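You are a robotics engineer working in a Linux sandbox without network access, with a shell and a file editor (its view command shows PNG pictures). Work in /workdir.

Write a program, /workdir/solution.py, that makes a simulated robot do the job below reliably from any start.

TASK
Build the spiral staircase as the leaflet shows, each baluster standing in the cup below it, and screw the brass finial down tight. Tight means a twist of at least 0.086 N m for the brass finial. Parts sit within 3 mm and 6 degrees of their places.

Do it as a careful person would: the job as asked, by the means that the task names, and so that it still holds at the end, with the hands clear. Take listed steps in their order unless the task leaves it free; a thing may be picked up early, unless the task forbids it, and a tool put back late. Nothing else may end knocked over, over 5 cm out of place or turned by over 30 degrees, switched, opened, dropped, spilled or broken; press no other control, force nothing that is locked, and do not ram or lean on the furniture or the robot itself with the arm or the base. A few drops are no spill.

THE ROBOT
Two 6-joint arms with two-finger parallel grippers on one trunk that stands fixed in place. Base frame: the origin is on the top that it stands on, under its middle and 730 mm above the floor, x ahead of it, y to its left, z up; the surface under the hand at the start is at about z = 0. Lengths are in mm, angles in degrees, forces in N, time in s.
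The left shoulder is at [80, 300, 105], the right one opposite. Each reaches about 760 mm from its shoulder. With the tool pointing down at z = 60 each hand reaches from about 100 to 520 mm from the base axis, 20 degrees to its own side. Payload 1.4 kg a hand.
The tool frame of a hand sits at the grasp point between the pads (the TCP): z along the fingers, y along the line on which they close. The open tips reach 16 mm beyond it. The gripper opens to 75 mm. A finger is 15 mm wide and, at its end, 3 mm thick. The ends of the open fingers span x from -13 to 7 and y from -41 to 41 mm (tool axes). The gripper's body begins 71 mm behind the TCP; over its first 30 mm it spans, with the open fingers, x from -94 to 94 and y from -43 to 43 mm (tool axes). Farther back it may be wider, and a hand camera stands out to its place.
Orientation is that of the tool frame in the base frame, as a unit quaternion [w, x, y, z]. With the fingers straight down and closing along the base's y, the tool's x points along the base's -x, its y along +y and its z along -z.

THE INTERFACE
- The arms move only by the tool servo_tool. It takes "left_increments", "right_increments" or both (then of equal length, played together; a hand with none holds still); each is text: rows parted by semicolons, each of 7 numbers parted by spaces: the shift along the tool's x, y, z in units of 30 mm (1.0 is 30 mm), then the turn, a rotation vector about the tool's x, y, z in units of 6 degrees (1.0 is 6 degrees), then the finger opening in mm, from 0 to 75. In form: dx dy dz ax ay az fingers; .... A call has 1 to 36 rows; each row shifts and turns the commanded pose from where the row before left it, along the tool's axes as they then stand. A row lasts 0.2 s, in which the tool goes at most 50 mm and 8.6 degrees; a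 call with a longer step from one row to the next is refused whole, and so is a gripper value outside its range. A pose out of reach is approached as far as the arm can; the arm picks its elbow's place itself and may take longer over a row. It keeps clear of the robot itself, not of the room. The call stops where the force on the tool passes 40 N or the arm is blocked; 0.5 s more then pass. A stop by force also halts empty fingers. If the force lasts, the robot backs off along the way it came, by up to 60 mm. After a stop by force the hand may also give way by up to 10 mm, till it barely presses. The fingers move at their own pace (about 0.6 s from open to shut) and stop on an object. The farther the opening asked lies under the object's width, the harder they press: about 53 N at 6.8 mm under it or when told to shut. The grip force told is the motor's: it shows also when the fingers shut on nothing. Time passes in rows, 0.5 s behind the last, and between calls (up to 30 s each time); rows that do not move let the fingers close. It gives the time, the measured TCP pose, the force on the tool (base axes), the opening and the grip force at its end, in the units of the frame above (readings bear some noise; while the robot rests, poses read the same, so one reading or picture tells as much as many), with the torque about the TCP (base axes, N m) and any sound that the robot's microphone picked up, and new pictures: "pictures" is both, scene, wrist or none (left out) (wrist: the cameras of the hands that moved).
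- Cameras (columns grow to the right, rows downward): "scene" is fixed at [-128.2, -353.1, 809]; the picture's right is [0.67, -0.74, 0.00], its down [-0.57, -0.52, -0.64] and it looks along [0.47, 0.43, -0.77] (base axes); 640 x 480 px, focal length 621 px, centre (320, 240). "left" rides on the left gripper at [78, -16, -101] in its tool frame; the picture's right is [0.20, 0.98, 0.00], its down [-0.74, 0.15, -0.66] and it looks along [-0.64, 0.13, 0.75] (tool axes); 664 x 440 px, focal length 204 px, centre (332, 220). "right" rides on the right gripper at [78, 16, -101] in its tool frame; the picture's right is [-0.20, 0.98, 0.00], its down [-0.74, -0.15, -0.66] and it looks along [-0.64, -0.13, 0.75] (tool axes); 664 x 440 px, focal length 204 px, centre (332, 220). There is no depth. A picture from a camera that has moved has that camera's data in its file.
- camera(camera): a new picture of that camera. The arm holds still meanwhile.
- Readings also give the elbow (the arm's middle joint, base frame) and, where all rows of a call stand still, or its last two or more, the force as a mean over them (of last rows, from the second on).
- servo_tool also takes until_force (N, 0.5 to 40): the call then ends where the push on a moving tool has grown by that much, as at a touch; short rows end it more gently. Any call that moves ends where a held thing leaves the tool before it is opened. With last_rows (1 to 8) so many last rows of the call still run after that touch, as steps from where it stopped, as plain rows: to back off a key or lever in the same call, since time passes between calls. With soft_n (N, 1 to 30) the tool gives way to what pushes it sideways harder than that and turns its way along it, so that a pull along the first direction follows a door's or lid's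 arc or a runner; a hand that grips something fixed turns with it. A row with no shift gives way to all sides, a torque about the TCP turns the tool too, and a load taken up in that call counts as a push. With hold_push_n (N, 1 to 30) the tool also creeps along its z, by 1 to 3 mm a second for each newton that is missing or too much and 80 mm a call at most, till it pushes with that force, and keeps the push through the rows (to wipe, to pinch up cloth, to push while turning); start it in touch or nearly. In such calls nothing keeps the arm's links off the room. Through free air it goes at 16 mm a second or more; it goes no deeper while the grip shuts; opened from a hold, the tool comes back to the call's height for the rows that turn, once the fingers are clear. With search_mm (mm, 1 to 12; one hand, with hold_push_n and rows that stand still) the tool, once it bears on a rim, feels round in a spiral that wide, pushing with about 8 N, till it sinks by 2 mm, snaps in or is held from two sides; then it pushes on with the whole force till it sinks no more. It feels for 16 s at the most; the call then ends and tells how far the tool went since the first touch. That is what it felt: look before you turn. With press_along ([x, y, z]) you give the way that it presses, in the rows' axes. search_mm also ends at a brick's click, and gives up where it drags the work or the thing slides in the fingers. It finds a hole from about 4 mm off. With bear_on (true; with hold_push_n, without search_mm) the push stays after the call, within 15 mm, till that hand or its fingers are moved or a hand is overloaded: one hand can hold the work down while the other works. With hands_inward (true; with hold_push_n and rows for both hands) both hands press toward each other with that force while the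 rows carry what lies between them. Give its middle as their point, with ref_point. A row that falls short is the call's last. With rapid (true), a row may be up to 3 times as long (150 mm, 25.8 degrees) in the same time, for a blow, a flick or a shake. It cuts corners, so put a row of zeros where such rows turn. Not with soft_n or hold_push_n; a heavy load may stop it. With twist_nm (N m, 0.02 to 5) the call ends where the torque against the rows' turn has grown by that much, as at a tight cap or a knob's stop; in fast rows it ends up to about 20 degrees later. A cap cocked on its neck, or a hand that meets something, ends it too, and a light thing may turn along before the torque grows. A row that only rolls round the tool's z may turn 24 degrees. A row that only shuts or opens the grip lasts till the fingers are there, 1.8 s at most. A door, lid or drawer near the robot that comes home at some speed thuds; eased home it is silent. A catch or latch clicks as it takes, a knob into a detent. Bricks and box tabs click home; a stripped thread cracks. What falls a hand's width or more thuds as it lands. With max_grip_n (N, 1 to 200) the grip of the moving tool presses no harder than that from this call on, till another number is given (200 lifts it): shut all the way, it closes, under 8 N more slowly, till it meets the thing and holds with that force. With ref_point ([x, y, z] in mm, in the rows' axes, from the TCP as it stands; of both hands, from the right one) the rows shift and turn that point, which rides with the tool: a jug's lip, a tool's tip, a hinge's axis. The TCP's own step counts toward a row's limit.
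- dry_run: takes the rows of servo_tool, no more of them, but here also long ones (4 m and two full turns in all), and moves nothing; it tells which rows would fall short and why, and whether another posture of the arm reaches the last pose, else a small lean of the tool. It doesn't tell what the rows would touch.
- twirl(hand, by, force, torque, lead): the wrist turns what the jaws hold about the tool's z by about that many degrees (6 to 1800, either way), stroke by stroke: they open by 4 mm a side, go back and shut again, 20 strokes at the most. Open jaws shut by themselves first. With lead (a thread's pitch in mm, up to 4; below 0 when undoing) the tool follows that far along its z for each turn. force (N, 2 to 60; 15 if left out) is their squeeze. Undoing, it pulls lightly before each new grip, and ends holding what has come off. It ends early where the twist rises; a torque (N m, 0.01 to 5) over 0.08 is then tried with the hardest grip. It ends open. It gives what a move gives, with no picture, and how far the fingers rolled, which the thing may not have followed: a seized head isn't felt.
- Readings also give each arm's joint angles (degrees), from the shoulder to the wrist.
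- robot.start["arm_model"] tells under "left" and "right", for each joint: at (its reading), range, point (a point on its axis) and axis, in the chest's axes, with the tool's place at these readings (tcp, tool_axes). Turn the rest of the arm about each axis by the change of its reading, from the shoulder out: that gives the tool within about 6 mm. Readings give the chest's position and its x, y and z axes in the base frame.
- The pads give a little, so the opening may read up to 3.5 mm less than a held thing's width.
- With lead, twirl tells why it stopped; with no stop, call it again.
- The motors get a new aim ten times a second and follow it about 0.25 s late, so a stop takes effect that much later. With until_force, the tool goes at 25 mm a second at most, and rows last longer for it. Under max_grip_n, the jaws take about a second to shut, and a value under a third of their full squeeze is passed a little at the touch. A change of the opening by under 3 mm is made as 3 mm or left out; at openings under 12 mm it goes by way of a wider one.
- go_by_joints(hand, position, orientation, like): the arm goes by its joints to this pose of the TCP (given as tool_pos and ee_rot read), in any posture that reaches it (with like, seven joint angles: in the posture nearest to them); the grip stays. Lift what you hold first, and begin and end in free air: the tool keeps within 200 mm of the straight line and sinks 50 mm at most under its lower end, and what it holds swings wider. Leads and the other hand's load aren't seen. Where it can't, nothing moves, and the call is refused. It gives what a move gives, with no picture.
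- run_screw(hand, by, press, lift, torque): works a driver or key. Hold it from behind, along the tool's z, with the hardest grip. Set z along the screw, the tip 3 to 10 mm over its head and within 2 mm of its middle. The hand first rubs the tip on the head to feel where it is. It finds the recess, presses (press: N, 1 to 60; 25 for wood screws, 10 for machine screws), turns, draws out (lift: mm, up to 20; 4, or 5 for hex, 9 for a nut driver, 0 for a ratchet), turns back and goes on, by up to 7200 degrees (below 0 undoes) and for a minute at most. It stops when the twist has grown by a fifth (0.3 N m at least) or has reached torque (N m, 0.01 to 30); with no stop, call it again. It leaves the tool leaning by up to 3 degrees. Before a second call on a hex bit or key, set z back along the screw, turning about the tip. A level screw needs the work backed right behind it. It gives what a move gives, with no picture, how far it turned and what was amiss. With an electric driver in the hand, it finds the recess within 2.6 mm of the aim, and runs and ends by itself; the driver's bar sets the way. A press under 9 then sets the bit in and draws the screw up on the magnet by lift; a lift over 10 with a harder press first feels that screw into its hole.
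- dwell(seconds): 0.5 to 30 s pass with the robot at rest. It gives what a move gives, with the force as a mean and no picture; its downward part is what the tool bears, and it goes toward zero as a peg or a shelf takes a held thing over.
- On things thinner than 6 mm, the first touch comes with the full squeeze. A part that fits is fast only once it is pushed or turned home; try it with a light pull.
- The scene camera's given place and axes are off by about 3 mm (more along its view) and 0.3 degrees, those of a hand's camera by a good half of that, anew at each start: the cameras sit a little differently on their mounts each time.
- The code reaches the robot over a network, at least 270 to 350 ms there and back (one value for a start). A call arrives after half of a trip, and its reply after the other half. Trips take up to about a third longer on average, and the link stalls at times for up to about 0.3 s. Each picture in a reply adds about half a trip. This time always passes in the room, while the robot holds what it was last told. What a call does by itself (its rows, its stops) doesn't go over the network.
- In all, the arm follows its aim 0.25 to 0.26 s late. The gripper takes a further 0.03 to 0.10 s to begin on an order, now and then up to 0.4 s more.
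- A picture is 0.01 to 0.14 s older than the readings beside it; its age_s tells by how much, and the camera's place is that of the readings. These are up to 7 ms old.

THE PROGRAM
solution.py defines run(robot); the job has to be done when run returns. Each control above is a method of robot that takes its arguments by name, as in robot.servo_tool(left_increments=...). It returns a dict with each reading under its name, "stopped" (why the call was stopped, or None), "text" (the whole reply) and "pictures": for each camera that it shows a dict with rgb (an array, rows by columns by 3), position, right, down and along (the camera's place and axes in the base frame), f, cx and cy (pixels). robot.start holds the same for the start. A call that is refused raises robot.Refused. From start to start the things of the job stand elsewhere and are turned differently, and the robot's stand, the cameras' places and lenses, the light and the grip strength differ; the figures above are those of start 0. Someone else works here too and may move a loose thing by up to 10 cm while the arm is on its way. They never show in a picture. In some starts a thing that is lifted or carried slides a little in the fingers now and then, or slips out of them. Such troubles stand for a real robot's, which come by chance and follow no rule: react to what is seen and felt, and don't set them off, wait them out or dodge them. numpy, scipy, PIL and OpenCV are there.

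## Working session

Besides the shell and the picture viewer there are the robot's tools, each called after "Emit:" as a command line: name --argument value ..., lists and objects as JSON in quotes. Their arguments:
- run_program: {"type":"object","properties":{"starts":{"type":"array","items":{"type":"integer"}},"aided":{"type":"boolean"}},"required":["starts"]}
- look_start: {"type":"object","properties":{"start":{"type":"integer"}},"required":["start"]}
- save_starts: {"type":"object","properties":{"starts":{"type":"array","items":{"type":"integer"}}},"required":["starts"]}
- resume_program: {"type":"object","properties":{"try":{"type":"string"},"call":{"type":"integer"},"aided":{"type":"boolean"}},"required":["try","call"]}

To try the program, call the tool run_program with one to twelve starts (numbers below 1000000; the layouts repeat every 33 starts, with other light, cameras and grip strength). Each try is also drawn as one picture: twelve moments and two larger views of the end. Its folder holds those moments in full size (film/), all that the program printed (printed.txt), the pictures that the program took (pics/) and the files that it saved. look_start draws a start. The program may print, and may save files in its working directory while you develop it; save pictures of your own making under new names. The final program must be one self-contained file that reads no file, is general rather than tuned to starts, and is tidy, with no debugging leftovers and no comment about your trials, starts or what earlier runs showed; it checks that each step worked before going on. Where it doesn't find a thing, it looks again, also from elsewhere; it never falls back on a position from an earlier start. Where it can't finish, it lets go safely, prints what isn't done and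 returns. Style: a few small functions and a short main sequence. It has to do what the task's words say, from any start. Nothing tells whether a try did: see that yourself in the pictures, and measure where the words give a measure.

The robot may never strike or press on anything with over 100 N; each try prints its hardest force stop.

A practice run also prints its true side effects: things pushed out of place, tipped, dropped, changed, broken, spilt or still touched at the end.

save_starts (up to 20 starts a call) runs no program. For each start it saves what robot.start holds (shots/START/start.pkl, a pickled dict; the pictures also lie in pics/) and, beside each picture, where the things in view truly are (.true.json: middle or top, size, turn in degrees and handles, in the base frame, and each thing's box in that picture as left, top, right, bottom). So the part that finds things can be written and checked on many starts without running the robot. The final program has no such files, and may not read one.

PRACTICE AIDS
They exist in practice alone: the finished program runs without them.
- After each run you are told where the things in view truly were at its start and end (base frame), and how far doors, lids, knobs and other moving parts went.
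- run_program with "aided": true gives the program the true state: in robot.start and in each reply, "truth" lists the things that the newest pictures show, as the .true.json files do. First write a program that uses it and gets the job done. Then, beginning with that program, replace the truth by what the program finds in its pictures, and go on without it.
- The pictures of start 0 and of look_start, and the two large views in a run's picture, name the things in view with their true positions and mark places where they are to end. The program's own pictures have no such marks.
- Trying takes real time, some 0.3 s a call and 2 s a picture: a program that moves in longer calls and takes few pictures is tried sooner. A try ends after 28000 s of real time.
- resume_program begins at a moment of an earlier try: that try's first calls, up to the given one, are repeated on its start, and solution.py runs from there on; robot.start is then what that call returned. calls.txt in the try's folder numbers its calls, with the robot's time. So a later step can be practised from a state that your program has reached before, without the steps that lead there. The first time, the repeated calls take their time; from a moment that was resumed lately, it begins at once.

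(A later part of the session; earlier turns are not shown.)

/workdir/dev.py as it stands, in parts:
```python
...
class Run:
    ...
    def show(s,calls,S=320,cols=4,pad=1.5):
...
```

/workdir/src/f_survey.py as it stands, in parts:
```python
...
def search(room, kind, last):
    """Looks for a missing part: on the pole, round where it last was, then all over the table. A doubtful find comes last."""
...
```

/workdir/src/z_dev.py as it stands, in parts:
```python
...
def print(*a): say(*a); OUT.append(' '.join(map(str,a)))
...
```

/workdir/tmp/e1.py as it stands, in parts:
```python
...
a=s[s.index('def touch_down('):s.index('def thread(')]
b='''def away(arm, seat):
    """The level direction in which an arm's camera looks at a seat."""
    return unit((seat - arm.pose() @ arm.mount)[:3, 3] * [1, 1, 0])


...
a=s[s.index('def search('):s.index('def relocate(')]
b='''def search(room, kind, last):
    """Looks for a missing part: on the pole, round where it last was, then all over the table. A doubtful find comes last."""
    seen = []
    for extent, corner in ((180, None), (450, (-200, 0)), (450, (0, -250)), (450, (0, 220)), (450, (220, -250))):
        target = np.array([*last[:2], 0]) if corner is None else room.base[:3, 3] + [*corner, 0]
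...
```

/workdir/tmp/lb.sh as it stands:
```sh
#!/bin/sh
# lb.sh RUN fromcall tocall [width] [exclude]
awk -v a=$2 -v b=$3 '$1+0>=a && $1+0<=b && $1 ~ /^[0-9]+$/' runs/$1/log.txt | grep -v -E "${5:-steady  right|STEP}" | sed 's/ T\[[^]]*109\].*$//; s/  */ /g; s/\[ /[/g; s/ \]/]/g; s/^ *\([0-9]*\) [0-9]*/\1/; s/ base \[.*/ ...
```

```bash
cd /workdir; sh tmp/lb.sh 042_start0 655 1060 165 | grep -v "steady\|found; missing" | head -70
```

```text
659 lags -1 -0 -0 -1 -1 way [[57.0, -115], [7.0, -115]]
659 set_home -115.0
660 sight [-0 0 11] a244 hand[10 1 0][0 -2 0] w11 lag[0 0 0] Ls0.69 Ll0.83
664 accept False [-0 0 6] [7 -8 -116] sleeve [370 121 184] y-33 T[270 192 6] y-177 t90 Ls0.47 Ll0.93
664 accept False [-0 1 6] [6 -8 -116] sleeve [370 121 184] y-33 T[270 192 6] y-177 t90 
664 take left sleeve@[373 125 157] ~0/50 True
668 refit False sleeve [370 121 184] y-33 T[270 192 6] y-177 t90 lag[0 0 -2] Ls0.38
668 Trouble: the sleeve is not where it was.
670 relocate 
674 search sleeve [370 121 184]
764 take left sleeve@[381 213 14] ~b0/60 False
769 refit False sleeve [353 207 11] y18 T[270 192 6] y-177 t90 lag[-1 0 -1] Ls0.54 Ls0.59 Ls0.61 Ls0.42
769 Trouble: the sleeve is not where it was.
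771 relocate 
775 search sleeve [352 206 11]
812 Trouble: neither hand can get at the next sleeve.
814 relocate 
818 search sleeve [347 210 12]
911 accept False [-3 3 7] [-3 3 -57] sleeve [369 127 185] y25 T[270 192 6] y-177 t90 Rs0.84 Rs0.00 Rs0.00 Rs0.00
911 take left sleeve@[369 125 157] ~0/50 True
915 refit True sleeve [374 119 190] y26 T[270 192 6] y-177 t90 lag[-0 0 -0] Ls0.69
917 refit True sleeve [374 117 189] y26 T[270 192 6] y-177 t90 lag[0 0 -1] Ls0.55
919 refit False sleeve [374 117 189] y26 T[270 192 6] y-177 t90 lag[-0 0 -1] Ls0.42
922 Trouble: the sleeve has slipped from the left hand.
926 relocate 
932 search sleeve [373 124 190]
951 restage right sleeve@[271 166 7] b0/120 [103 89 6]
951 take right sleeve@[271 166 7] b0/120
956 refit True sleeve [270 194 6] y90 T[270 192 6] y-177 t90 lag[-1 -0 2] Ls0.59 Ls0.59 Ls0.89 Rs0.55
958 refit True sleeve [271 195 6] y20 T[270 192 6] y-177 t90 lag[-0 -0 2] Rs0.50
966 took hand[4 -0 -2][-0 -1 -0] w11 Rs0.65
966 put_down right [103 89 6]
973 refit True sleeve [130 81 6] y147 T[131 82 6] y70 t90 lag[-0 -1 -3] Rs0.98
975 take left sleeve@[104 91 6] b0/60 False
979 refit True sleeve [127 84 6] y137 T[131 82 6] y70 t90 lag[-0 1 -2] Ls0.75
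981 refit True sleeve [129 85 6] y143 T[131 82 6] y70 t90 lag[0 -0 -0] Ls0.68
989 took hand[4 -0 -2][0 0 -0] w11 Ls1.00
989 thread -60.0
995 touch_down -60.0
996 sight [-0 0 80] a-60 hand[4 -0 -2][-0 0 0] w11 lag[-0 0 0] Ls0.98 Lr0.79
999 sight [4 1 68] a-59 hand[4 -0 -2][-0 0 0] w11 lag[0 0 4] Ls0.90 Lr0.86
1002 sight [-1 0 80] a-60 hand[4 -0 -2][-0 0 0] w11 lag[-0 -1 0] Ls1.00 Lr0.76
1006 sight [0 0 77] a-60 hand[4 -0 -2][-0 0 0] w11 lag[-0 0 2] Ls0.94 Lr0.78
1008 sight [0 1 56] a-59 hand[4 0 -2][-0 0 0] w11 lag[-0 -0 1] Ls1.00 Lr0.96
1008 lower [373 126 150] ..
1014 lags 3 1 1 1 1 way [[57.0, -60], [7.0, -60]]
1014 set_home -60.0
1015 sight [-0 -0 8] a-60 hand[4 -0 -1][0 -0 0] w11 lag[-0 0 1] Ls0.93 Ll0.89
1019 accept True [-0 -0 0] [0 0 -59] sleeve [372 127 179] y23 T[373 125 179] y134 t179 Ls0.93 Ll0.86
1019 take left finial@[243 245 12] b0/90 False
1024 refit True finial [237 230 8] y97 T[240 227 12] y-90 t115 lag[0 -0 -0] Lf0.64 Lf0.49
1026 refit True finial [237 229 8] y98 T[240 227 12] y-90 t115 lag[-0 0 -0] Lf0.83 Lf0.42
1028 refit True finial [237 229 8] y99 T[240 227 12] y-90 t115 lag[-0 0 -0] Lf0.78 Lf0.56
1036 took hand[1 0 -1][0 0 0] w16 Lf0.89
1036 thread -100.0
1044 touch_down -100.0
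1045 sight [-1 -0 24] a260 hand[1 -0 -0][-0 0 0] w16 lag[0 0 0] Lf0.94 Ls0.76
1049 sight [-6 -0 10] a-99 hand[0 0 -0][1 0 0] w16 lag[1 -0 7] Lf0.78 Ls0.90
1052 sight [-0 -1 22] a-99 hand[3 0 1][2 0 0] w16 lag[0 0 -0] Lf0.90 Ls0.79
1054 sight [-0 -1 17] a-100 hand[3 0 1][2 0 0] w16 lag[0 -0 1] Lf0.77 Ls0.86
1056 sight [0 -2 11] a-99 hand[3 0 0][0 0 0] w16 lag[1 1 8] Lf0.84 Ls0.90
1058 sight [0 -1 20] a-100 hand[3 0 0][0 0 0] w16 lag[0 1 0] Lf0.80 Ls0.75
```

```bash
cd /workdir && grep -A14 "STEP 10 sleeve" runs/042_start30/log.txt | head -19 | cut -c1-175; echo; grep -A14 "STEP 10 sleeve" runs/042_start0/log.txt | head -19 | cut -c1-175; python - <<'E'
import glob,re
for f in sorted(glob.glob('runs/042_start*/log.txt')):
    L=open(f).read().split('\n'); out=[]
    for i,l in enumerate(L):
        if ' touch_down' in l:
            kind=[x for x in L[:i] if 'STEP' in x][-1].split()[4]
            s=[x for x in L[i+1:i+4]]
            m=[re.search(r'^\s*(\d+).*sight \[\s*(\S+)\s+(\S+)\s+(\S+?)\s*\].*hand\[(.*?)\].*lag\[\s*(\S+)\s+(\S+)\s+(\S+?)\s*\]',x) for x in s]
            if m[1] and m[2] and kind!='newel': out.append('%s n%d h%s lag%s [%s]->[%s]'%(kind[0],int(m[1][1])-int(m[0][1]),m[1][4],m[1][8],' '.join(m[0][5].split()),' '.join(m[2][5].split())))
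    print(f[9:16],*out,sep=' | ')
E
```

```text
 740  2035 STEP 10 sleeve cpu 152 mem 252
 740  2035 take  left sleeve@[241. 230.   5.] ~0/50 False
 744  2046    refit True sleeve [241.4 230.3  33.6] y15 T[242 220  33] y-90 t0 lag[-0.7 -0.2 -0.6] Ls0.80
 746  2051    refit True sleeve [241.2 229.5  33.9] y15 T[242 220  33] y-90 t0 lag[-0.8  0.6 -0.8] Ls0.87
 751  2066    took hand[0.7 0.2 0.9][0.5 0.5 0. ] w11.2 Ls0.93
 751  2066 STEP 10 sleeve cpu 153 mem 252
 751  2066 thread   -75.0
 755  2083 touch_down   -75.0
 756  2083    sight [ 0.6 -0.7 80.7] a-75.0 hand[0.8 0.6 1.2][0.1 1.2 0. ] w11.2 lag[ 0.6  0.2 -0.3] Ls0.96 Lr0.90 base [348.8 249.9] T[349 243 109] y-87 t0
 759  2092    sight [ 6.4 -2.1 72.8] a-75.0 hand[0.8 0.7 1.3][0.2 1.1 0. ] w11.2 lag[1.6 0.5 6.1] Ls0.92 Lr0.92 base [348.8 249.9] T[349 243 109] y-87 t0
 762  2101    sight [ 1.1 -1.1 80.6] a-75.2 hand[10.6  1.7 -2.3][-0.1  2.7 -0. ] w11.2 lag[ 1.   1.3 -0.2] Ls0.94 Lr0.92 base [348.8 249.9] T[349 243 109] y-87 t0
 766  2112    sight [-0.6 -0.9 72.4] a-74.9 hand[10.6  1.7 -2.1][ 0.1  1.3 -0. ] w11.2 lag[ 1.  -0.9 -0. ] Ls0.93 Lr0.88 base [348.8 249.9] T[349 243 109] y-87 t0
 769  2120    sight [ 0.3 -0.5 72.3] a-75.0 hand[10.6  1.7 -2.1][ 0.1  1.4 -0. ] w11.2 lag[ 0.5  0.5 -0.7] Ls0.91 Lr0.89 base [348.8 249.9] T[349 243 109] y-87 t0
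 771  2127    sight [ 0.4 -1.1 60.1] a-75.1 hand[11.8  1.9  1.5][0.3 0.7 0. ] w11.2 lag[ 0.2 -0.4 -0.4] Ls0.84 Lr0.94 base [348.8 249.9] T[349 243 109] y-87 t0
 771  2127 lower  [348.8 249.9 150. ] ..
 777  2140    lags 0 -1 0 1 0 way [[57.0, -75.0], [7.0, -75.0]]
 777  2140 set_home  -75.0
 778  2140    sight [-0.1 -0.   6. ] a-75.1 hand[11.6  1.6  3.4][-0.2 -0.6  0.1] w11.2 lag[-0.   0.9 -1.5] Ls0.64 Ll0.90 base [350.1 249.2] T[349 243 109] y-87 t0
 782  2153 Trouble: the sleeve is not where it should be.

 624  1720 STEP 10 sleeve cpu 110 mem 219
 624  1720 take  left sleeve@[242. 121.   5.] 0/50 False
 628  1730    refit True sleeve [242.7 122.3  33.5] y16 T[242 120  33] y-90 t0 lag[-0.   0.4 -1.4] Ls0.79
 630  1735    refit True sleeve [243.4 122.   33.2] y17 T[242 120  33] y-90 t0 lag[1.1 0.1 0.9] Ls0.88
 632  1740    refit True sleeve [243.5 122.3  32.9] y16 T[242 120  33] y-90 t0 lag[ 0.1  1.  -0.6] Ls0.85
 638  1759    took hand[-0.3  0.  -1.3][-0.8  0.5  0. ] w11.1 Ls0.87
 638  1759 STEP 10 sleeve cpu 111 mem 219
 638  1759 thread   -115.0
 642  1775 touch_down   -115.0
 643  1775    sight [-0.6  1.1 80.3] a245.1 hand[-0.1 -0.2 -0.8][-0.7 -0.1 -0. ] w11.1 lag[-1.1  0.7 -0.9] Ls0.86 Lr0.61 base [373.1 125.5] T[373 125 109] y-83 t0
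 646  1785    sight [ 4.1 -3.8 72.9] a245.1 hand[-0.1 -0.2 -0.8][-0.6  0.1 -0. ] w11.1 lag[-0.4  0.2  5.8] Ls0.91 Lr0.51 base [373.1 125.5] T[373 125 109] y-83 t0
 649  1794    sight [-2.1  0.6 81.3] a244.8 hand[10.3  1.2 -4.5][-0.5  0.2 -0. ] w11.1 lag[-1.1 -0.9 -0.3] Ls0.90 Lr0.58 base [373.1 125.5] T[373 125 109] y-83 t0
 651  1798    sight [-0.4  0.6 71.2] a245.1 hand[10.4  1.1 -4.3][-0.8 -0.3  0. ] w11.1 lag[-0.1 -0.7 -0.4] Ls0.90 Lr0.45 base [373.1 125.5] T[373 125 109] y-83 t0
 653  1805    sight [-0.6 -0.4 56.7] a245.0 hand[10.4  1.1 -4.4][-0.7 -0.5 -0. ] w11.1 lag[ 0.3 -1.1 -0.2] Ls0.92 Lr0.54 base [373.1 125.5] T[373 125 109] y-83 t0
 653  1805 lower  [373.1 125.5 150. ] ..
 659  1819    lags -1 -0 -0 -1 -1 way [[57.0, -115.0], [7.0, -115.0]]
 659  1819 set_home  -115.0
 660  1819    sight [-0.1  0.1 11.5] a244.5 hand[10.   1.5  0.5][ 0.8 -2.4  0.1] w11.1 lag[0.2 0.  0.3] Ls0.69 Ll0.83 base [374.4 125.3] T[373 125 109] y-83 t0
 664  1832    accept False [-0.6  0.2  6.3] [   7.2   -8.7 -116.1] sleeve [370.4 121.3 184.2] y-33 T[270 192   6] y-177 t90 Ls0.47 Ll0.93
start0/ | s n3 h72.9 lag5.8 [-0.1 -0.2 -0.8]->[10.3 1.2 -4.5] | s n3 h68.4 lag4.8 [4.3 -0.1 -2.]->[4.8 -0. -2.1] | f n4 h10.6 lag7.6 [1.3 -0. -0.9]->[3. 0.6 1.3]
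start10 | s n3 h69.1 lag5.5 [0.5 -0. 1.9]->[2.6 0.4 1.2] | f n4 h10.8 lag5. [0.7 0.2 -2.9]->[2.8 0.4 -1.6] | f n4 h11.7 lag8.1 [1.3 -0.1 -1.]->[1.1 -0.4 -0.3]
start12 | s n3 h68.4 lag6.6 [0.4 -0.2 1.]->[1.4 -0.1 0.9] | f n5 h9.5 lag8.9 [1.1 0.3 -1.]->[5.2 1. 1.7]
start13 | s n3 h68.7 lag5.3 [0.1 0.6 -0.6]->[1.6 0.7 -1.] | f n3 h11.6 lag4.4 [2.1 0.9 0.4]->[2.8 0.9 0.7]
start15 | s n5 h67.5 lag8.3 [0.1 -0.1 -0.6]->[-0.8 -0.1 -0.1] | f n4 h10.5 lag3.9 [0.7 0.5 0.1]->[3.1 1. 1.6]
start16 | s n5 h68.5 lag6.3 [-0.3 0.2 0.3]->[0.6 0.3 -0.1] | f n4 h11.7 lag4.2 [1.9 -0.1 0.3]->[2.5 -0.2 0.6]
start17 | s n3 h68.2 lag6.5 [1. 0.6 1.5]->[1.5 0.7 1.3] | f n3 h11.8 lag4.8 [0.8 1.1 -1.5]->[1.1 1.1 -1.3]
start18 | s n4 h68.6 lag6.2 [-0.4 0.4 -1.]->[0.8 0.7 -1.6] | f n3 h11. lag3.7 [2.1 -0. -3.2]->[3.6 0.6 -2.6]
start3/ | s n4 h68.1 lag4.9 [-0.1 0.5 -0.4]->[0.1 0.6 -0.5] | f n4 h8.6 lag7.6 [1. 0.2 -0.9]->[6.7 1.1 3.] | f n3 h15.2 lag8. [6.6 0.7 3.2]->[1.2 0.2 -0.]
start30 | s n3 h72.8 lag6.1 [0.8 0.6 1.2]->[10.6 1.7 -2.3]
start32 | s n3 h67.8 lag5. [-1. 0.3 -1.]->[-1.4 0.2 -0.8] | f n3 h11.5 lag4.7 [0.4 0.5 -0.9]->[0.8 0.7 0.]
start8/ | s n3 h69. lag5.3 [0. -0.2 0.2]->[2.2 -0.7 -0.6] | f n4 h8.6 lag7.2 [0.5 0.3 0.4]->[6.4 1.6 3.2] | f n3 h16.1 lag9.1 [6.3 1.6 3.3]->[-0.4 0.4 -0.5] | f n3 h11. lag3.8 [1.8 0.9 -1.5]->[3.4 0.7 -0.7]
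```

```bash
cd /workdir && cat > tmp/s53.py <<'E'
import glob,re,numpy as np
rx=re.compile(r'^\s*(\d+).*sight \[\s*(\S+)\s+(\S+)\s+(\S+?)\s*\].*hand\[(.*?)\]\[(.*?)\].*lag\[\s*(\S+)\s+(\S+)\s+(\S+?)\s*\]')
rows={'sleeve':[],'finial':[],'newel':[]}
for f in sorted(glob.glob('runs/04[012]_start*/log.txt')+glob.glob('runs/037_start*/log.txt')):
    L=open(f).read().split('\n')
    for i,l in enumerate(L):
        if ' touch_down' in l:
            kind=[x for x in L[:i] if 'STEP' in x][-1].split()[4]
            grip=[x for x in L[:i] if ' take ' in x][-1].split(']')[-1].split()[0]
            j=next((j for j in range(i,len(L)) if 'STEP' in L[j]),len(L)); seg=L[i+1:j]
            S=[m for m in map(rx.search,seg) if m]
            if len(S)<3: continue
            H=[np.array(m[5].split(),float) for m in S]
            ok=any('accept True' in x for x in seg); k=next((k for k,x in enumerate(seg) if ' lower ' in x or 'accept' in x),len(seg)); n=sum('sight' in x for x in seg[:k])
            last=S[n-1]; off=np.array([last[2],last[3]],float); a=np.radians(float(re.search(r'\] a(\S+)',last.string)[1])); offp=np.array([[np.cos(a),np.sin(a)],[-np.sin(a),np.cos(a)]])@off
            kin=float(S[0][4])-float(S[0][9])-12-(5+4*max(int(S[1][1])-int(S[0][1])-3,0))+float(S[1][9])
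            print('%-12s %-6s %-8s h%5.1f kin%5.1f pre%5.1f post%5.1f | last%5.1f - off%5.1f = %5.1f  end %5.1f  sights %2d %s'%(f[5:8]+f[14:17],kind,grip,float(S[1][4]),kin,H[0][0],H[2][0],H[n-1][0],offp[0],H[n-1][0]-offp[0],H[-1][0],n,'ok' if ok else 'FAIL'))
E
python tmp/s53.py | sort -k2,2 -s | grep -v newel | cut -c1-125
```

```text
03712/       finial b0/105   h 14.2 kin 16.0 pre  1.6 post -0.4 | last -0.7 - off -0.1 =  -0.6  end  -0.7  sights  6 ok
03713/       finial b0/75    h 11.7 kin  6.3 pre  1.8 post  2.3 | last  2.3 - off  3.4 =  -1.1  end   2.3  sights 16 ok
03715/       finial b0/105   h  6.6 kin  8.9 pre -0.5 post  4.3 | last  3.6 - off  0.2 =   3.4  end   3.6  sights 25 FAIL
03715/       finial b0/105   h 16.5 kin 14.4 pre  4.0 post  0.2 | last  0.3 - off -2.1 =   2.4  end   0.3  sights 14 ok
03716/       finial b0/90    h 11.6 kin 11.1 pre  0.6 post  1.3 | last  1.2 - off  2.1 =  -0.9  end   1.2  sights  9 ok
03717/       finial b0/90    h 10.9 kin  4.6 pre  0.7 post  2.3 | last  2.2 - off  2.7 =  -0.5  end   2.2  sights  9 ok
03719/       finial ~b0/60   h 10.8 kin  9.1 pre  4.8 post  4.5 | last  4.6 - off  0.2 =   4.4  end   4.6  sights  5 ok
03720/       finial b0/60    h 11.4 kin  8.0 pre  1.7 post  1.9 | last  1.9 - off  0.7 =   1.2  end   1.9  sights  5 ok
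03721/       finial b0/90    h 11.5 kin 12.8 pre  0.6 post  1.3 | last  1.2 - off  1.9 =  -0.7  end   1.2  sights 10 FAIL
0400/l       finial 0/45     h 12.7 kin  5.2 pre  3.4 post  4.3 | last  4.2 - off -4.9 =   9.1  end   4.2  sights 18 FAIL
04011/       finial b0/90    h 11.1 kin 11.9 pre  0.9 post  2.2 | last  2.3 - off  1.8 =   0.5  end   2.3  sights  6 ok
04014/       finial b0/90    h 11.9 kin  7.1 pre  0.8 post  1.0 | last  0.9 - off  3.6 =  -2.7  end   0.9  sights  9 ok
0402/l       finial b0/90    h 10.8 kin  9.9 pre  0.1 post  1.9 | last  2.0 - off  1.7 =   0.3  end   2.0  sights  5 ok
04021/       finial b0/90    h 10.9 kin  5.1 pre  0.9 post  2.7 | last  2.7 - off  2.4 =   0.3  end   2.7  sights  9 ok
0404/l       finial b0/90    h 10.4 kin  9.3 pre  0.6 post  3.0 | last  3.2 - off  2.5 =   0.7  end   3.2  sights  8 ok
0405/l       finial b0/90    h 11.2 kin  9.8 pre  0.7 post  1.8 | last  1.9 - off  3.3 =  -1.4  end   1.9  sights  9 ok
0407/l       finial b0/90    h  9.6 kin  9.2 pre  0.8 post  4.5 | last  4.5 - off  3.4 =   1.1  end   4.5  sights 15 ok
0409/l       finial b0/90    h 10.2 kin  6.4 pre  0.2 post  2.9 | last  2.8 - off  2.6 =   0.2  end   2.8  sights  9 ok
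0411/l       finial b0/90    h 11.2 kin 11.3 pre  1.3 post  2.4 | last  2.6 - off  3.4 =  -0.8  end   2.6  sights 18 ok
04122/       finial ~b0/60   h 11.0 kin  9.4 pre  2.9 post  3.0 | last  3.0 - off  0.4 =   2.6  end   3.0  sights  5 ok
04123/       finial b0/75    h 11.6 kin  7.1 pre  1.8 post  2.5 | last  2.5 - off  1.9 =   0.6  end   2.5  sights  5 ok
04126/       finial b0/75    h 11.1 kin  9.8 pre  2.1 post  3.8 | last  3.8 - off  2.6 =   1.2  end   3.8  sights  8 ok
04127/       finial b0/90    h 11.4 kin 10.8 pre  0.9 post  1.8 | last -0.9 - off  0.1 =  -1.0  end  -0.9  sights  6 ok
04128/       finial b0/75    h 13.2 kin  9.1 pre  0.3 post -1.9 | last -2.3 - off -0.6 =  -1.7  end  -2.3  sights  5 FAIL
04128/       finial b0/75    h 14.3 kin 13.2 pre -0.3 post -2.4 | last -2.1 - off  0.1 =  -2.2  end  -2.1  sights  5 ok
04129/       finial ~b0/60   h 11.3 kin 11.7 pre  1.9 post  2.1 | last  2.1 - off -0.2 =   2.3  end   2.1  sights  5 ok
04131/       finial b0/105   h 14.8 kin 11.0 pre  1.3 post -0.5 | last -0.5 - off -3.8 =   3.3  end  -0.5  sights 20 FAIL
04131/       finial b0/105   h 11.6 kin  9.4 pre -0.1 post  0.4 | last  0.8 - off  1.1 =  -0.3  end   0.8  sights 25 FAIL
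04131/       finial b0/90    h 10.5 kin  4.5 pre  0.9 post  3.2 | last  2.9 - off  3.2 =  -0.3  end   2.9  sights  9 ok
0416/l       finial b0/90    h 11.8 kin 11.3 pre  0.5 post  0.8 | last  0.9 - off  1.4 =  -0.5  end   0.9  sights  8 ok
0420/l       finial b0/90    h 10.6 kin  9.9 pre  1.3 post  3.0 | last  3.7 - off  3.7 =   0.0  end   3.7  sights 16 FAIL
04210/       finial ~b0/90   h 10.8 kin  7.2 pre  0.7 post  2.8 | last  2.6 - off  2.6 =   0.0  end   2.6  sights 17 FAIL
04210/       finial b0/105   h 11.7 kin  9.0 pre  1.3 post  1.1 | last -1.7 - off  0.2 =  -1.9  end  -1.7  sights  6 ok
04212/       finial b0/90    h  9.5 kin  6.4 pre  1.1 post  5.2 | last  5.2 - off  3.8 =   1.4  end   5.2  sights 16 ok
04213/       finial b0/75    h 11.6 kin 10.7 pre  2.1 post  2.8 | last  2.8 - off  3.0 =  -0.2  end   2.8  sights  9 ok
04215/       finial b0/90    h 10.5 kin  6.3 pre  0.7 post  3.1 | last  2.9 - off  3.2 =  -0.3  end   2.9  sights 16 ok
04216/       finial b0/75    h 11.7 kin  5.9 pre  1.9 post  2.5 | last  2.5 - off  2.2 =   0.3  end   2.5  sights  8 ok
04217/       finial b0/90    h 11.8 kin  9.4 pre  0.8 post  1.1 | last  1.1 - off  2.4 =  -1.3  end   1.1  sights 16 ok
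04218/       finial b0/75    h 11.0 kin  8.5 pre  2.1 post  3.6 | last  3.5 - off  1.7 =   1.8  end   3.5  sights  9 ok
0423/l       finial b0/90    h  8.6 kin  8.0 pre  1.0 post  6.7 | last  6.6 - off  2.0 =   4.6  end   6.6  sights 24 FAIL
0423/l       finial b0/90    h 15.2 kin 13.0 pre  6.6 post  1.2 | last  1.3 - off  1.2 =   0.1  end   1.3  sights  5 ok
04232/       finial b0/90    h 11.5 kin 10.1 pre  0.4 post  0.8 | last  1.0 - off  1.8 =  -0.8  end   1.0  sights  5 ok
0428/l       finial b0/90    h  8.6 kin  8.4 pre  0.5 post  6.4 | last  6.3 - off  1.3 =   5.0  end   6.3  sights 21 FAIL
0428/l       finial b0/90    h 16.1 kin 15.2 pre  6.3 post -0.4 | last -0.4 - off  1.5 =  -1.9  end  -0.4  sights  3 FAIL
0428/l       finial b0/75    h 11.0 kin  8.8 pre  1.8 post  3.4 | last  3.4 - off  2.5 =   0.9  end   3.4  sights 10 ok
0400/l       sleeve 0/50     h 67.4 kin 69.8 pre  0.4 post -0.6 | last -0.6 - off -0.3 =  -0.3  end  -0.7  sights  6 ok
04011/       sleeve 0/50     h 67.5 kin 70.0 pre -0.5 post -1.6 | last -1.5 - off  2.1 =  -3.6  end  -3.3  sights  9 ok
04014/       sleeve 0/50     h 68.3 kin 72.8 pre -0.8 post -0.4 | last -0.5 - off  1.5 =  -2.0  end  -7.0  sights  5 ok
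0402/l       sleeve ~0/50    h 68.5 kin 67.9 pre  0.1 post  1.1 | last  1.1 - off  0.6 =   0.5  end   0.2  sights  6 ok
04021/       sleeve 0/50     h 68.2 kin 70.3 pre -0.4 post  0.1 | last  0.0 - off  0.6 =  -0.6  end  -2.8  sights  5 ok
0404/l       sleeve ~0/50    h 66.8 kin 72.2 pre  0.4 post -2.0 | last -2.1 - off -2.0 =  -0.1  end   0.6  sights 14 ok
0405/l       sleeve 0/50     h 66.8 kin 70.7 pre  0.7 post -1.5 | last -1.4 - off  3.8 =  -5.2  end  -7.4  sights  9 ok
0407/l       sleeve 0/50     h 67.9 kin 72.0 pre  0.7 post  0.5 | last  0.4 - off  0.5 =  -0.1  end  -2.2  sights  5 ok
0409/l       sleeve 0/50     h 67.2 kin 68.6 pre -1.1 post -2.6 | last -2.7 - off  2.7 =  -5.4  end  -8.5  sights  5 ok
0410/l       sleeve 0/50     h 80.7 kin 42.7 pre -0.6 post -0.6 | last -0.8 - off  1.9 =  -2.7  end  -0.8  sights  4 FAIL
0411/l       sleeve ~0/50    h 67.5 kin 70.0 pre -0.4 post -1.4 | last -1.4 - off  1.0 =  -2.4  end  -4.1  sights  5 ok
04122/       sleeve 0/50     h 68.7 kin 74.5 pre  0.8 post  2.2 | last  2.2 - off -0.5 =   2.7  end   1.8  sights 10 ok
04123/       sleeve 0/50     h 68.4 kin 69.0 pre -0.2 post  0.7 | last  0.7 - off -1.7 =   2.4  end   1.7  sights 13 ok
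04126/       sleeve 0/50     h 82.9 kin 47.9 pre -0.0 post -0.1 | last  0.1 - off  2.2 =  -2.1  end  -4.0  sights  8 ok
04127/       sleeve ~0/50    h 68.0 kin 68.7 pre -0.5 post -0.5 | last -0.5 - off  0.9 =  -1.4  end  -2.8  sights  5 ok
04128/       sleeve 0/50     h 68.1 kin 68.8 pre  1.4 post  1.6 | last  1.6 - off  1.2 =   0.4  end  -1.6  sights  5 ok
04129/       sleeve 0/50     h 70.2 kin 71.9 pre  0.3 post  4.8 | last  4.9 - off  3.5 =   1.4  end  -0.1  sights  6 ok
04131/       sleeve 0/50     h 66.7 kin 68.9 pre -1.0 post -3.3 | last -3.2 - off  1.5 =  -4.7  end -13.6  sights  6 ok
0416/l       sleeve 0/50     h 68.2 kin 60.7 pre -0.4 post -0.1 | last -0.1 - off -0.6 =   0.5  end   1.3  sights  6 ok
0420/l       sleeve 0/50     h 72.9 kin 70.0 pre -0.1 post 10.3 | last 10.4 - off  0.6 =   9.8  end  10.0  sights  5 FAIL
0420/l       sleeve b0/60    h 68.4 kin 67.5 pre  4.3 post  4.8 | last  4.8 - off -0.9 =   5.7  end   4.7  sights  5 ok
04210/       sleeve 0/50     h 69.1 kin 70.8 pre  0.5 post  2.6 | last  2.7 - off  2.1 =   0.6  end  -0.6  sights  5 ok
04212/       sleeve 0/50     h 68.4 kin 70.3 pre  0.4 post  1.4 | last  1.4 - off -0.9 =   2.3  end   2.7  sights  5 ok
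04213/       sleeve 0/50     h 68.7 kin 68.6 pre  0.1 post  1.6 | last  1.7 - off  0.5 =   1.2  end   1.1  sights  6 ok
04215/       sleeve 0/50     h 67.5 kin 65.5 pre  0.1 post -0.8 | last -0.9 - off -1.0 =   0.1  end  -4.2  sights 11 ok
04216/       sleeve 0/50     h 68.5 kin 62.2 pre -0.3 post  0.6 | last  0.6 - off  2.1 =  -1.5  end  -3.7  sights  5 ok
04217/       sleeve 0/50     h 68.2 kin 71.2 pre  1.0 post  1.5 | last  1.5 - off  0.7 =   0.8  end   0.2  sights  5 ok
04218/       sleeve 0/50     h 68.6 kin 65.5 pre -0.4 post  0.8 | last  0.9 - off  0.4 =   0.5  end  -0.6  sights  5 ok
0423/l       sleeve ~0/50    h 68.1 kin 63.6 pre -0.1 post  0.1 | last  0.2 - off  3.5 =  -3.3  end  -6.6  sights  9 ok
04230/       sleeve ~0/50    h 72.8 kin 70.1 pre  0.8 post 10.6 | last 11.8 - off  1.2 =  10.6  end  11.6  sights  6 FAIL
04232/       sleeve ~0/50    h 67.8 kin 67.8 pre -1.0 post -1.4 | last -1.4 - off  0.6 =  -2.0  end  -3.6  sights  5 ok
0428/l       sleeve 0/50     h 69.0 kin 67.7 pre  0.0 post  2.2 | last  2.2 - off  1.7 =   0.5  end  -0.2  sights  5 ok
```

```bash
cd /workdir && export OMP_NUM_THREADS=1; cat tmp/s20.py; python - <<'E'
exec(open('dev.py').read())
out=[]
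for run,calls in (('042_start0',(643,646)),('042_start30',(756,759))):
    R=Run(run); R.show(calls,S=320,pad=1.1); out.append(np.array(Image.open('tmp/a.png')))
Image.fromarray(np.hstack(out)).save('tmp/a.png')
E
```

```text
exec(open('dev.py').read())
def show1(r,calls,S=320,cols=4,pad=1.6,which=0):
    out=[]
    for n in [n for n in r.V if n[0] in calls]:
        v=r.view(n); T=[e for e in r.T if e['n']==n]; M=[]
        ks=list(dict.fromkeys(e['kind'] for e in T)); T=[[e for e in T if e['kind']==k][which] for k in ks]
        for e in T:
            v.pose=e['vpose']; so=[post((0,0,0),2.7,-e['len'],0,BRASS)] if e['kind']=='rod' else KINDS[e['kind']].solids
            M+=[(contour(v,so,e['fit'])[::2],RED),(contour(v,so,e['prior'])[::4],CYAN)]
        out.append(tile(v,[(np.vstack([m for m,_ in M]),None),*M],S,label='%d%s %s'%(n[0],n[1][0],' '.join('%.2f'%e['share'] for e in T)),pad=pad) if M else tile(v,[],S,box=(0,-112,664),label=n))
    return out
if __name__=='__main__' and len(sys.argv)>2:
    r=Run(sys.argv[1]); sheet(show1(r,list(map(int,sys.argv[2:]))))
```

View /workdir/tmp/a.png

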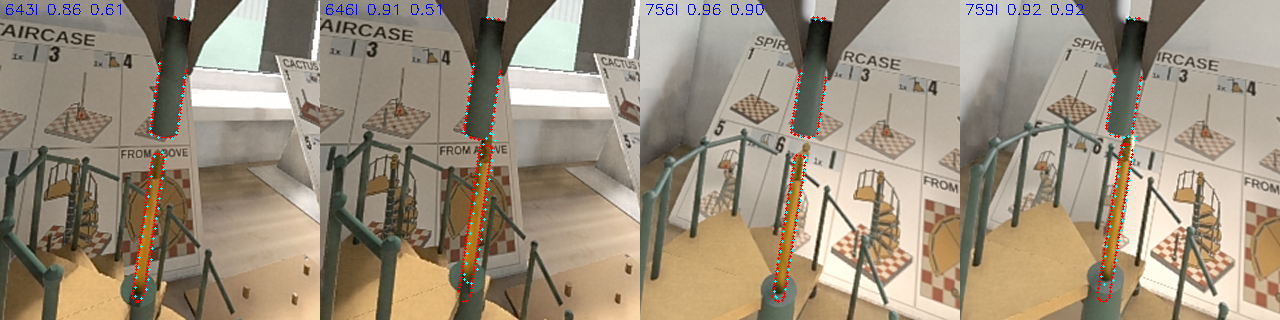

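```bash
cd /workdir
sh tmp/lb.sh 042_start13 425 470 150 | grep -v "steady\|found; missing" | head -24; echo; sh tmp/lb.sh 042_start30 292 330 150 | grep -v "steady\|found; missing" | head -20; echo;  sh tmp/lb.sh 042_start8 376 410 150 | grep -v "steady\|found; missing" | head -16
```

```text
425 sight [0 -0 148] a-15 hand[-0 0 2][0 0 -1] w3 lag[-0 0 1] Lt0.78 Lr0.81
429 sight [0 0 143] a-14 hand[-0 0 2][0 0 -0] w3 lag[-0 -0 2] Lt0.77 Lr0.85
431 sight [-0 1 125] a-15 hand[-0 0 2][0 0 -2] w3 lag[0 0 -0] Lt0.79 Lr1.00
431 lower [384 104 82] ..
439 Trouble: the left arm cannot reach a pose.
442 sight [-0 0 76] a-3 hand[-0 1 2][1 0 -3] w2 lag[-1 0 8] Lt0.80 Lt0.28
442 lower [384 105 82] ..
447 Trouble: the left arm cannot reach a pose.
450 sight [-0 -0 70] a-0 hand[-0 3 2][2 0 -2] w2 lag[-2 0 7] Lt0.80 Lt0.57
450 lower [385 107 82] ..
470 lags 9 9 7 6 7 8 11 10 7 11 8 10 10 8 10 10 8 4 0 0 1 way [[72.0, 0], [7.0, 0]]
470 set_home 0.0

293 sight [-0 0 141] a79 hand[-0 -0 -3][1 -1 3] w3 lag[0 -0 -0] Lt0.74 Lr0.88
293 lower [348 250 65] ..
306 Trouble: the left arm cannot reach a pose.
309 sight [-0 -0 44] a61 hand[-0 -2 -3][2 -1 7] w3 lag[-1 0 -3] Lt0.67 Lt0.90
309 lower [346 248 65] ..
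309 Trouble: the left arm cannot reach a pose.
312 sight [-0 -0 44] a61 hand[-0 0 0][0 0 -0] w3 lag[-1 0 -3] Lt0.70 Lt0.86
312 lower [346 249 65] ..
316 lags -3 9 2 5 4 3 8 5 17 8 -2 -1 -0 way [[46.0, 62], [7.0, 70]]
316 set_home 70.0
317 sight [0 -0 7] a72 hand[-0 1 0][1 0 -0] w3 lag[1 -0 0] Lt0.46 Lt0.47 Lt0.38 Lt0.67
321 accept False [-0 -0 1] [-2 2 68] tread [378 253 101] y-5 T[379 248 101] y-4 t3 Lt0.87 Lt0.62
321 relocate 
328 take left tread@[347 249 67] b-65/50 True

385 lags -6 -4 -4 -2 -1 0 1 1 2 3 way [[6.0, 85], [7.0, 0]]
385 set_home 0.0
386 sight [0 0 7] a4 hand[-0 -2 0][3 1 4] w3 lag[-0 2 0] Lt0.69 Lt0.77
388 sight [0 0 6] a2 hand[-0 -4 0][2 0 7] w3 lag[0 1 0] Lt0.69 Lt0.75
390 sight [-0 0 7] a1 hand[-0 -6 0][1 0 9] w3 lag[0 1 0] Lt0.72 Lt0.77
390 Trouble: the left arm cannot reach a pose.
393 sight [-0 0 7] a1 hand[0 -0 -0][0 -0 0] w3 lag[0 1 0] Lt0.71 Lt0.81
393 lower [393 132 82] [[8 2]
395 lags 1 way [[8.0, 2], [7.0, 2]]
395 set_home 2.1
396 sight [-0 0 3] a2 hand[0 -0 0][0 0 0] w3 lag[0 1 -3] Lt0.68 Lt0.71
400 accept True [-0 0 -0] [4 3 -0] tread [422 119 118] y-31 T[419 119 118] y-31 t2 Lt0.72 Lt0.92
400 relocate 
406 restage right tread@[579 -157 6] h15/40 [135 -79 2]
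406 take right tread@[579 -157 6] h15/40
410 refit True tread [612 -140 35] y6 T[600 -146 35] y5 t17 lag[-1 0 3] Rt0.82
```

```bash
cd /workdir && export OMP_NUM_THREADS=1; (timeout 500 python tmp/s52.py 042_start30 > tmp/o1.txt 2>&1 &) ; timeout 500 python tmp/s52.py 042_start0 042_start17 > tmp/o2.txt 2>&1; sleep 20; cat tmp/o1.txt tmp/o2.txt | grep -v tread | cut -c5-125 | awk '!s[$1 $2 $5 $8 $10]++' | head -60
```

```text
start30 806 sleeve S false d284 share 0.63 score 0.56 after 0.52 min 0.36 q25 0.48 [492. 288.  35.] nV 5
start30 806 sleeve F TRUE  d10 share 0.65 score 0.93 after 0.84 min 0.79 q25 0.82 [210. 291.  10.] nV 5
start30 806 sleeve F TRUE  d10 share 0.69 score 0.93 after 0.81 min 0.75 q25 0.79 [210. 290.  11.] nV 5
start30 806 sleeve F false d237 share 0.64 score 0.57 after 0.53 min 0.40 q25 0.46 [440. 225.  16.] nV 5
start30 806 sleeve F false d331 share 0.82 score 0.53 after 0.52 min 0.46 q25 0.48 [531. 200.   7.] nV 5
start30 806 sleeve F false d60 share 0.80 score 0.49 after 0.49 min 0.47 q25 0.47 [267. 260.   7.] nV 5
start30 833 sleeve F TRUE  d11 share 0.62 score 0.96 after 0.75 min 0.72 q25 0.73 [213. 291.  11.] nV 5
start30 833 sleeve F false d54 share 0.86 score 0.52 after 0.45 min 0.40 q25 0.43 [264. 278.   9.] nV 5
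start30 833 sleeve F false d232 share 0.71 score 0.45 after 0.45 min 0.27 q25 0.32 [441. 262.   6.] nV 5
start30 857 sleeve S false d208 share 0.63 score 0.52 after 0.60 min 0.43 q25 0.47 [401. 199.  30.] nV 5
start30 857 sleeve S false d262 share 0.64 score 0.70 after 0.57 min 0.46 q25 0.50 [440. 158.  34.] nV 5
start30 857 sleeve F TRUE  d11 share 0.76 score 0.96 after 0.93 min 0.90 q25 0.93 [210. 292.  10.] nV 5
start30 857 sleeve F false d66 share 0.88 score 0.48 after 0.33 min 0.31 q25 0.32 [263. 242.   7.] nV 5
start30 903 sleeve S false d85 share 0.68 score 0.36 after 0.41 min 0.35 q25 0.40 [261. 346.  38.] nV 5
start30 903 sleeve F TRUE  d10 share 0.70 score 0.96 after 0.93 min 0.91 q25 0.92 [215. 293.   6.] nV 5
start30 903 sleeve F TRUE  d11 share 0.73 score 0.96 after 0.95 min 0.94 q25 0.95 [215. 294.   5.] nV 5
start30 903 sleeve F false d51 share 0.75 score 0.60 after 0.55 min 0.51 q25 0.54 [264. 296.   9.] nV 5
start30 903 sleeve F false d50 share 0.85 score 0.56 after 0.51 min 0.45 q25 0.49 [264. 277.   8.] nV 5
start30 903 sleeve F false d88 share 0.85 score 0.52 after 0.43 min 0.37 q25 0.42 [264. 211.   9.] nV 5
start30 903 sleeve F false d89 share 0.82 score 0.52 after 0.44 min 0.35 q25 0.43 [265. 210.   8.] nV 5
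start30 929 sleeve S false d226 share 0.69 score 0.50 after 0.51 min 0.35 q25 0.41 [415. 183.  27.] nV 5
start30 929 sleeve S false d161 share 0.62 score 0.47 after 0.50 min 0.38 q25 0.45 [348. 197.  32.] nV 5
start30 929 sleeve F TRUE  d11 share 0.68 score 0.78 after 0.75 min 0.68 q25 0.70 [214. 294.   7.] nV 5
start30 929 sleeve F TRUE  d10 share 0.64 score 0.79 after 0.75 min 0.65 q25 0.67 [214. 293.   7.] nV 5
start30 929 sleeve F false d85 share 0.87 score 0.52 after 0.41 min 0.37 q25 0.40 [262. 213.   9.] nV 5
start30 929 sleeve F false d243 share 0.62 score 0.51 after 0.52 min 0.46 q25 0.50 [454. 249.  11.] nV 5
start30 958 sleeve F TRUE  d10 share 0.69 score 0.96 after 0.93 min 0.91 q25 0.92 [215. 293.   6.] nV 5
start30 958 sleeve F TRUE  d11 share 0.70 score 0.95 after 0.93 min 0.90 q25 0.92 [216. 293.   5.] nV 5
start30 958 sleeve F false d229 share 0.82 score 0.66 after 0.65 min 0.51 q25 0.58 [435. 224.  11.] nV 5
start30 958 sleeve F false d49 share 0.75 score 0.59 after 0.53 min 0.49 q25 0.53 [261. 295.  11.] nV 5
start30 958 sleeve F false d61 share 0.91 score 0.51 after 0.46 min 0.42 q25 0.43 [264. 247.   8.] nV 5
start30 958 sleeve F false d224 share 0.75 score 0.42 after 0.29 min 0.24 q25 0.26 [388. 142.   6.] nV 5
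start30 984 sleeve S false d124 share 0.60 score 0.59 after 0.40 min 0.17 q25 0.35 [322. 337.  34.] nV 5
start30 984 sleeve S false d85 share 0.65 score 0.45 after 0.32 min 0.25 q25 0.28 [274. 338.  27.] nV 5
start30 1002 sleeve S false d248 share 0.60 score 0.67 after 0.65 min 0.57 q25 0.59 [446. 202.  35.] nV 5
start30 1002 sleeve F TRUE  d10 share 0.75 score 0.96 after 0.96 min 0.96 q25 0.96 [214. 293.   6.] nV 5
start30 1002 sleeve F TRUE  d9 share 0.76 score 0.96 after 0.96 min 0.96 q25 0.96 [212. 292.   8.] nV 5
start30 1002 sleeve F false d265 share 0.69 score 0.65 after 0.56 min 0.40 q25 0.56 [467. 204.  10.] nV 5
start30 1002 sleeve F false d269 share 0.63 score 0.67 after 0.67 min 0.57 q25 0.62 [469. 204.  38.] nV 5
start30 1038 sleeve S false d366 share 0.64 score 0.79 after 0.79 min 0.77 q25 0.78 [527.  95.  33.] nV 5
start30 1038 sleeve S false d312 share 0.69 score 0.67 after 0.64 min 0.45 q25 0.58 [458.  91.  29.] nV 5
start30 1038 sleeve F false d227 share 0.62 score 0.83 after 0.83 min 0.76 q25 0.83 [394. 145.   8.] nV 5
start30 1038 sleeve F false d130 share 0.68 score 0.83 after 0.71 min 0.58 q25 0.66 [334. 333.  14.] nV 5
start30 1038 sleeve F false d311 share 0.69 score 0.68 after 0.64 min 0.44 q25 0.59 [458.  91.  30.] nV 5
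start30 1090 sleeve F TRUE  d11 share 0.68 score 0.90 after 0.82 min 0.80 q25 0.80 [215. 294.   6.] nV 5
start30 1090 sleeve F false d95 share 0.72 score 0.66 after 0.61 min 0.46 q25 0.60 [295. 332.  10.] nV 5
start30 1090 sleeve F false d122 share 0.74 score 0.58 after 0.53 min 0.47 q25 0.49 [325. 332.  11.] nV 5
start30 1090 sleeve F false d46 share 0.81 score 0.46 after 0.38 min 0.32 q25 0.35 [259. 280.  11.] nV 5
start30 1090 sleeve F false d266 share 0.67 score 0.53 after 0.50 min 0.45 q25 0.47 [470. 209.  11.] nV 5
start30 1090 sleeve F false d62 share 0.89 score 0.41 after 0.33 min 0.27 q25 0.31 [263. 246.   7.] nV 5
start0 692 sleeve F TRUE  d2 share 0.65 score 0.73 after 0.66 min 0.63 q25 0.64 [270. 194.   6.] nV 5
start0 692 sleeve F TRUE  d4 share 0.60 score 0.74 after 0.66 min 0.63 q25 0.63 [269. 195.   9.] nV 5
start0 692 sleeve F false d205 share 0.59 score 0.60 after 0.61 min 0.58 q25 0.59 [401.  35.  18.] nV 5
start0 692 sleeve F false d289 share 0.63 score 0.56 after 0.54 min 0.45 q25 0.49 [495.  12.  27.] nV 5
start0 692 sleeve F false d250 share 0.71 score 0.51 after 0.53 min 0.49 q25 0.52 [491.  75.  15.] nV 5
start0 692 sleeve F false d89 share 0.67 score 0.59 after 0.55 min 0.51 q25 0.53 [357. 209.  13.] nV 5
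start0 692 sleeve F false d269 share 0.59 score 0.41 after 0.42 min 0.31 q25 0.34 [530. 124.  14.] nV 5
start0 710 sleeve F TRUE  d2 share 0.63 score 0.90 after 0.87 min 0.81 q25 0.83 [270. 193.   4.] nV 5
start0 710 sleeve F TRUE  d2 share 0.64 score 0.90 after 0.87 min 0.81 q25 0.83 [270. 193.   4.] nV 5
start0 710 sleeve F false d114 share 0.67 score 0.62 after 0.59 min 0.54 q25 0.56 [296.  81.   9.] nV 5
```

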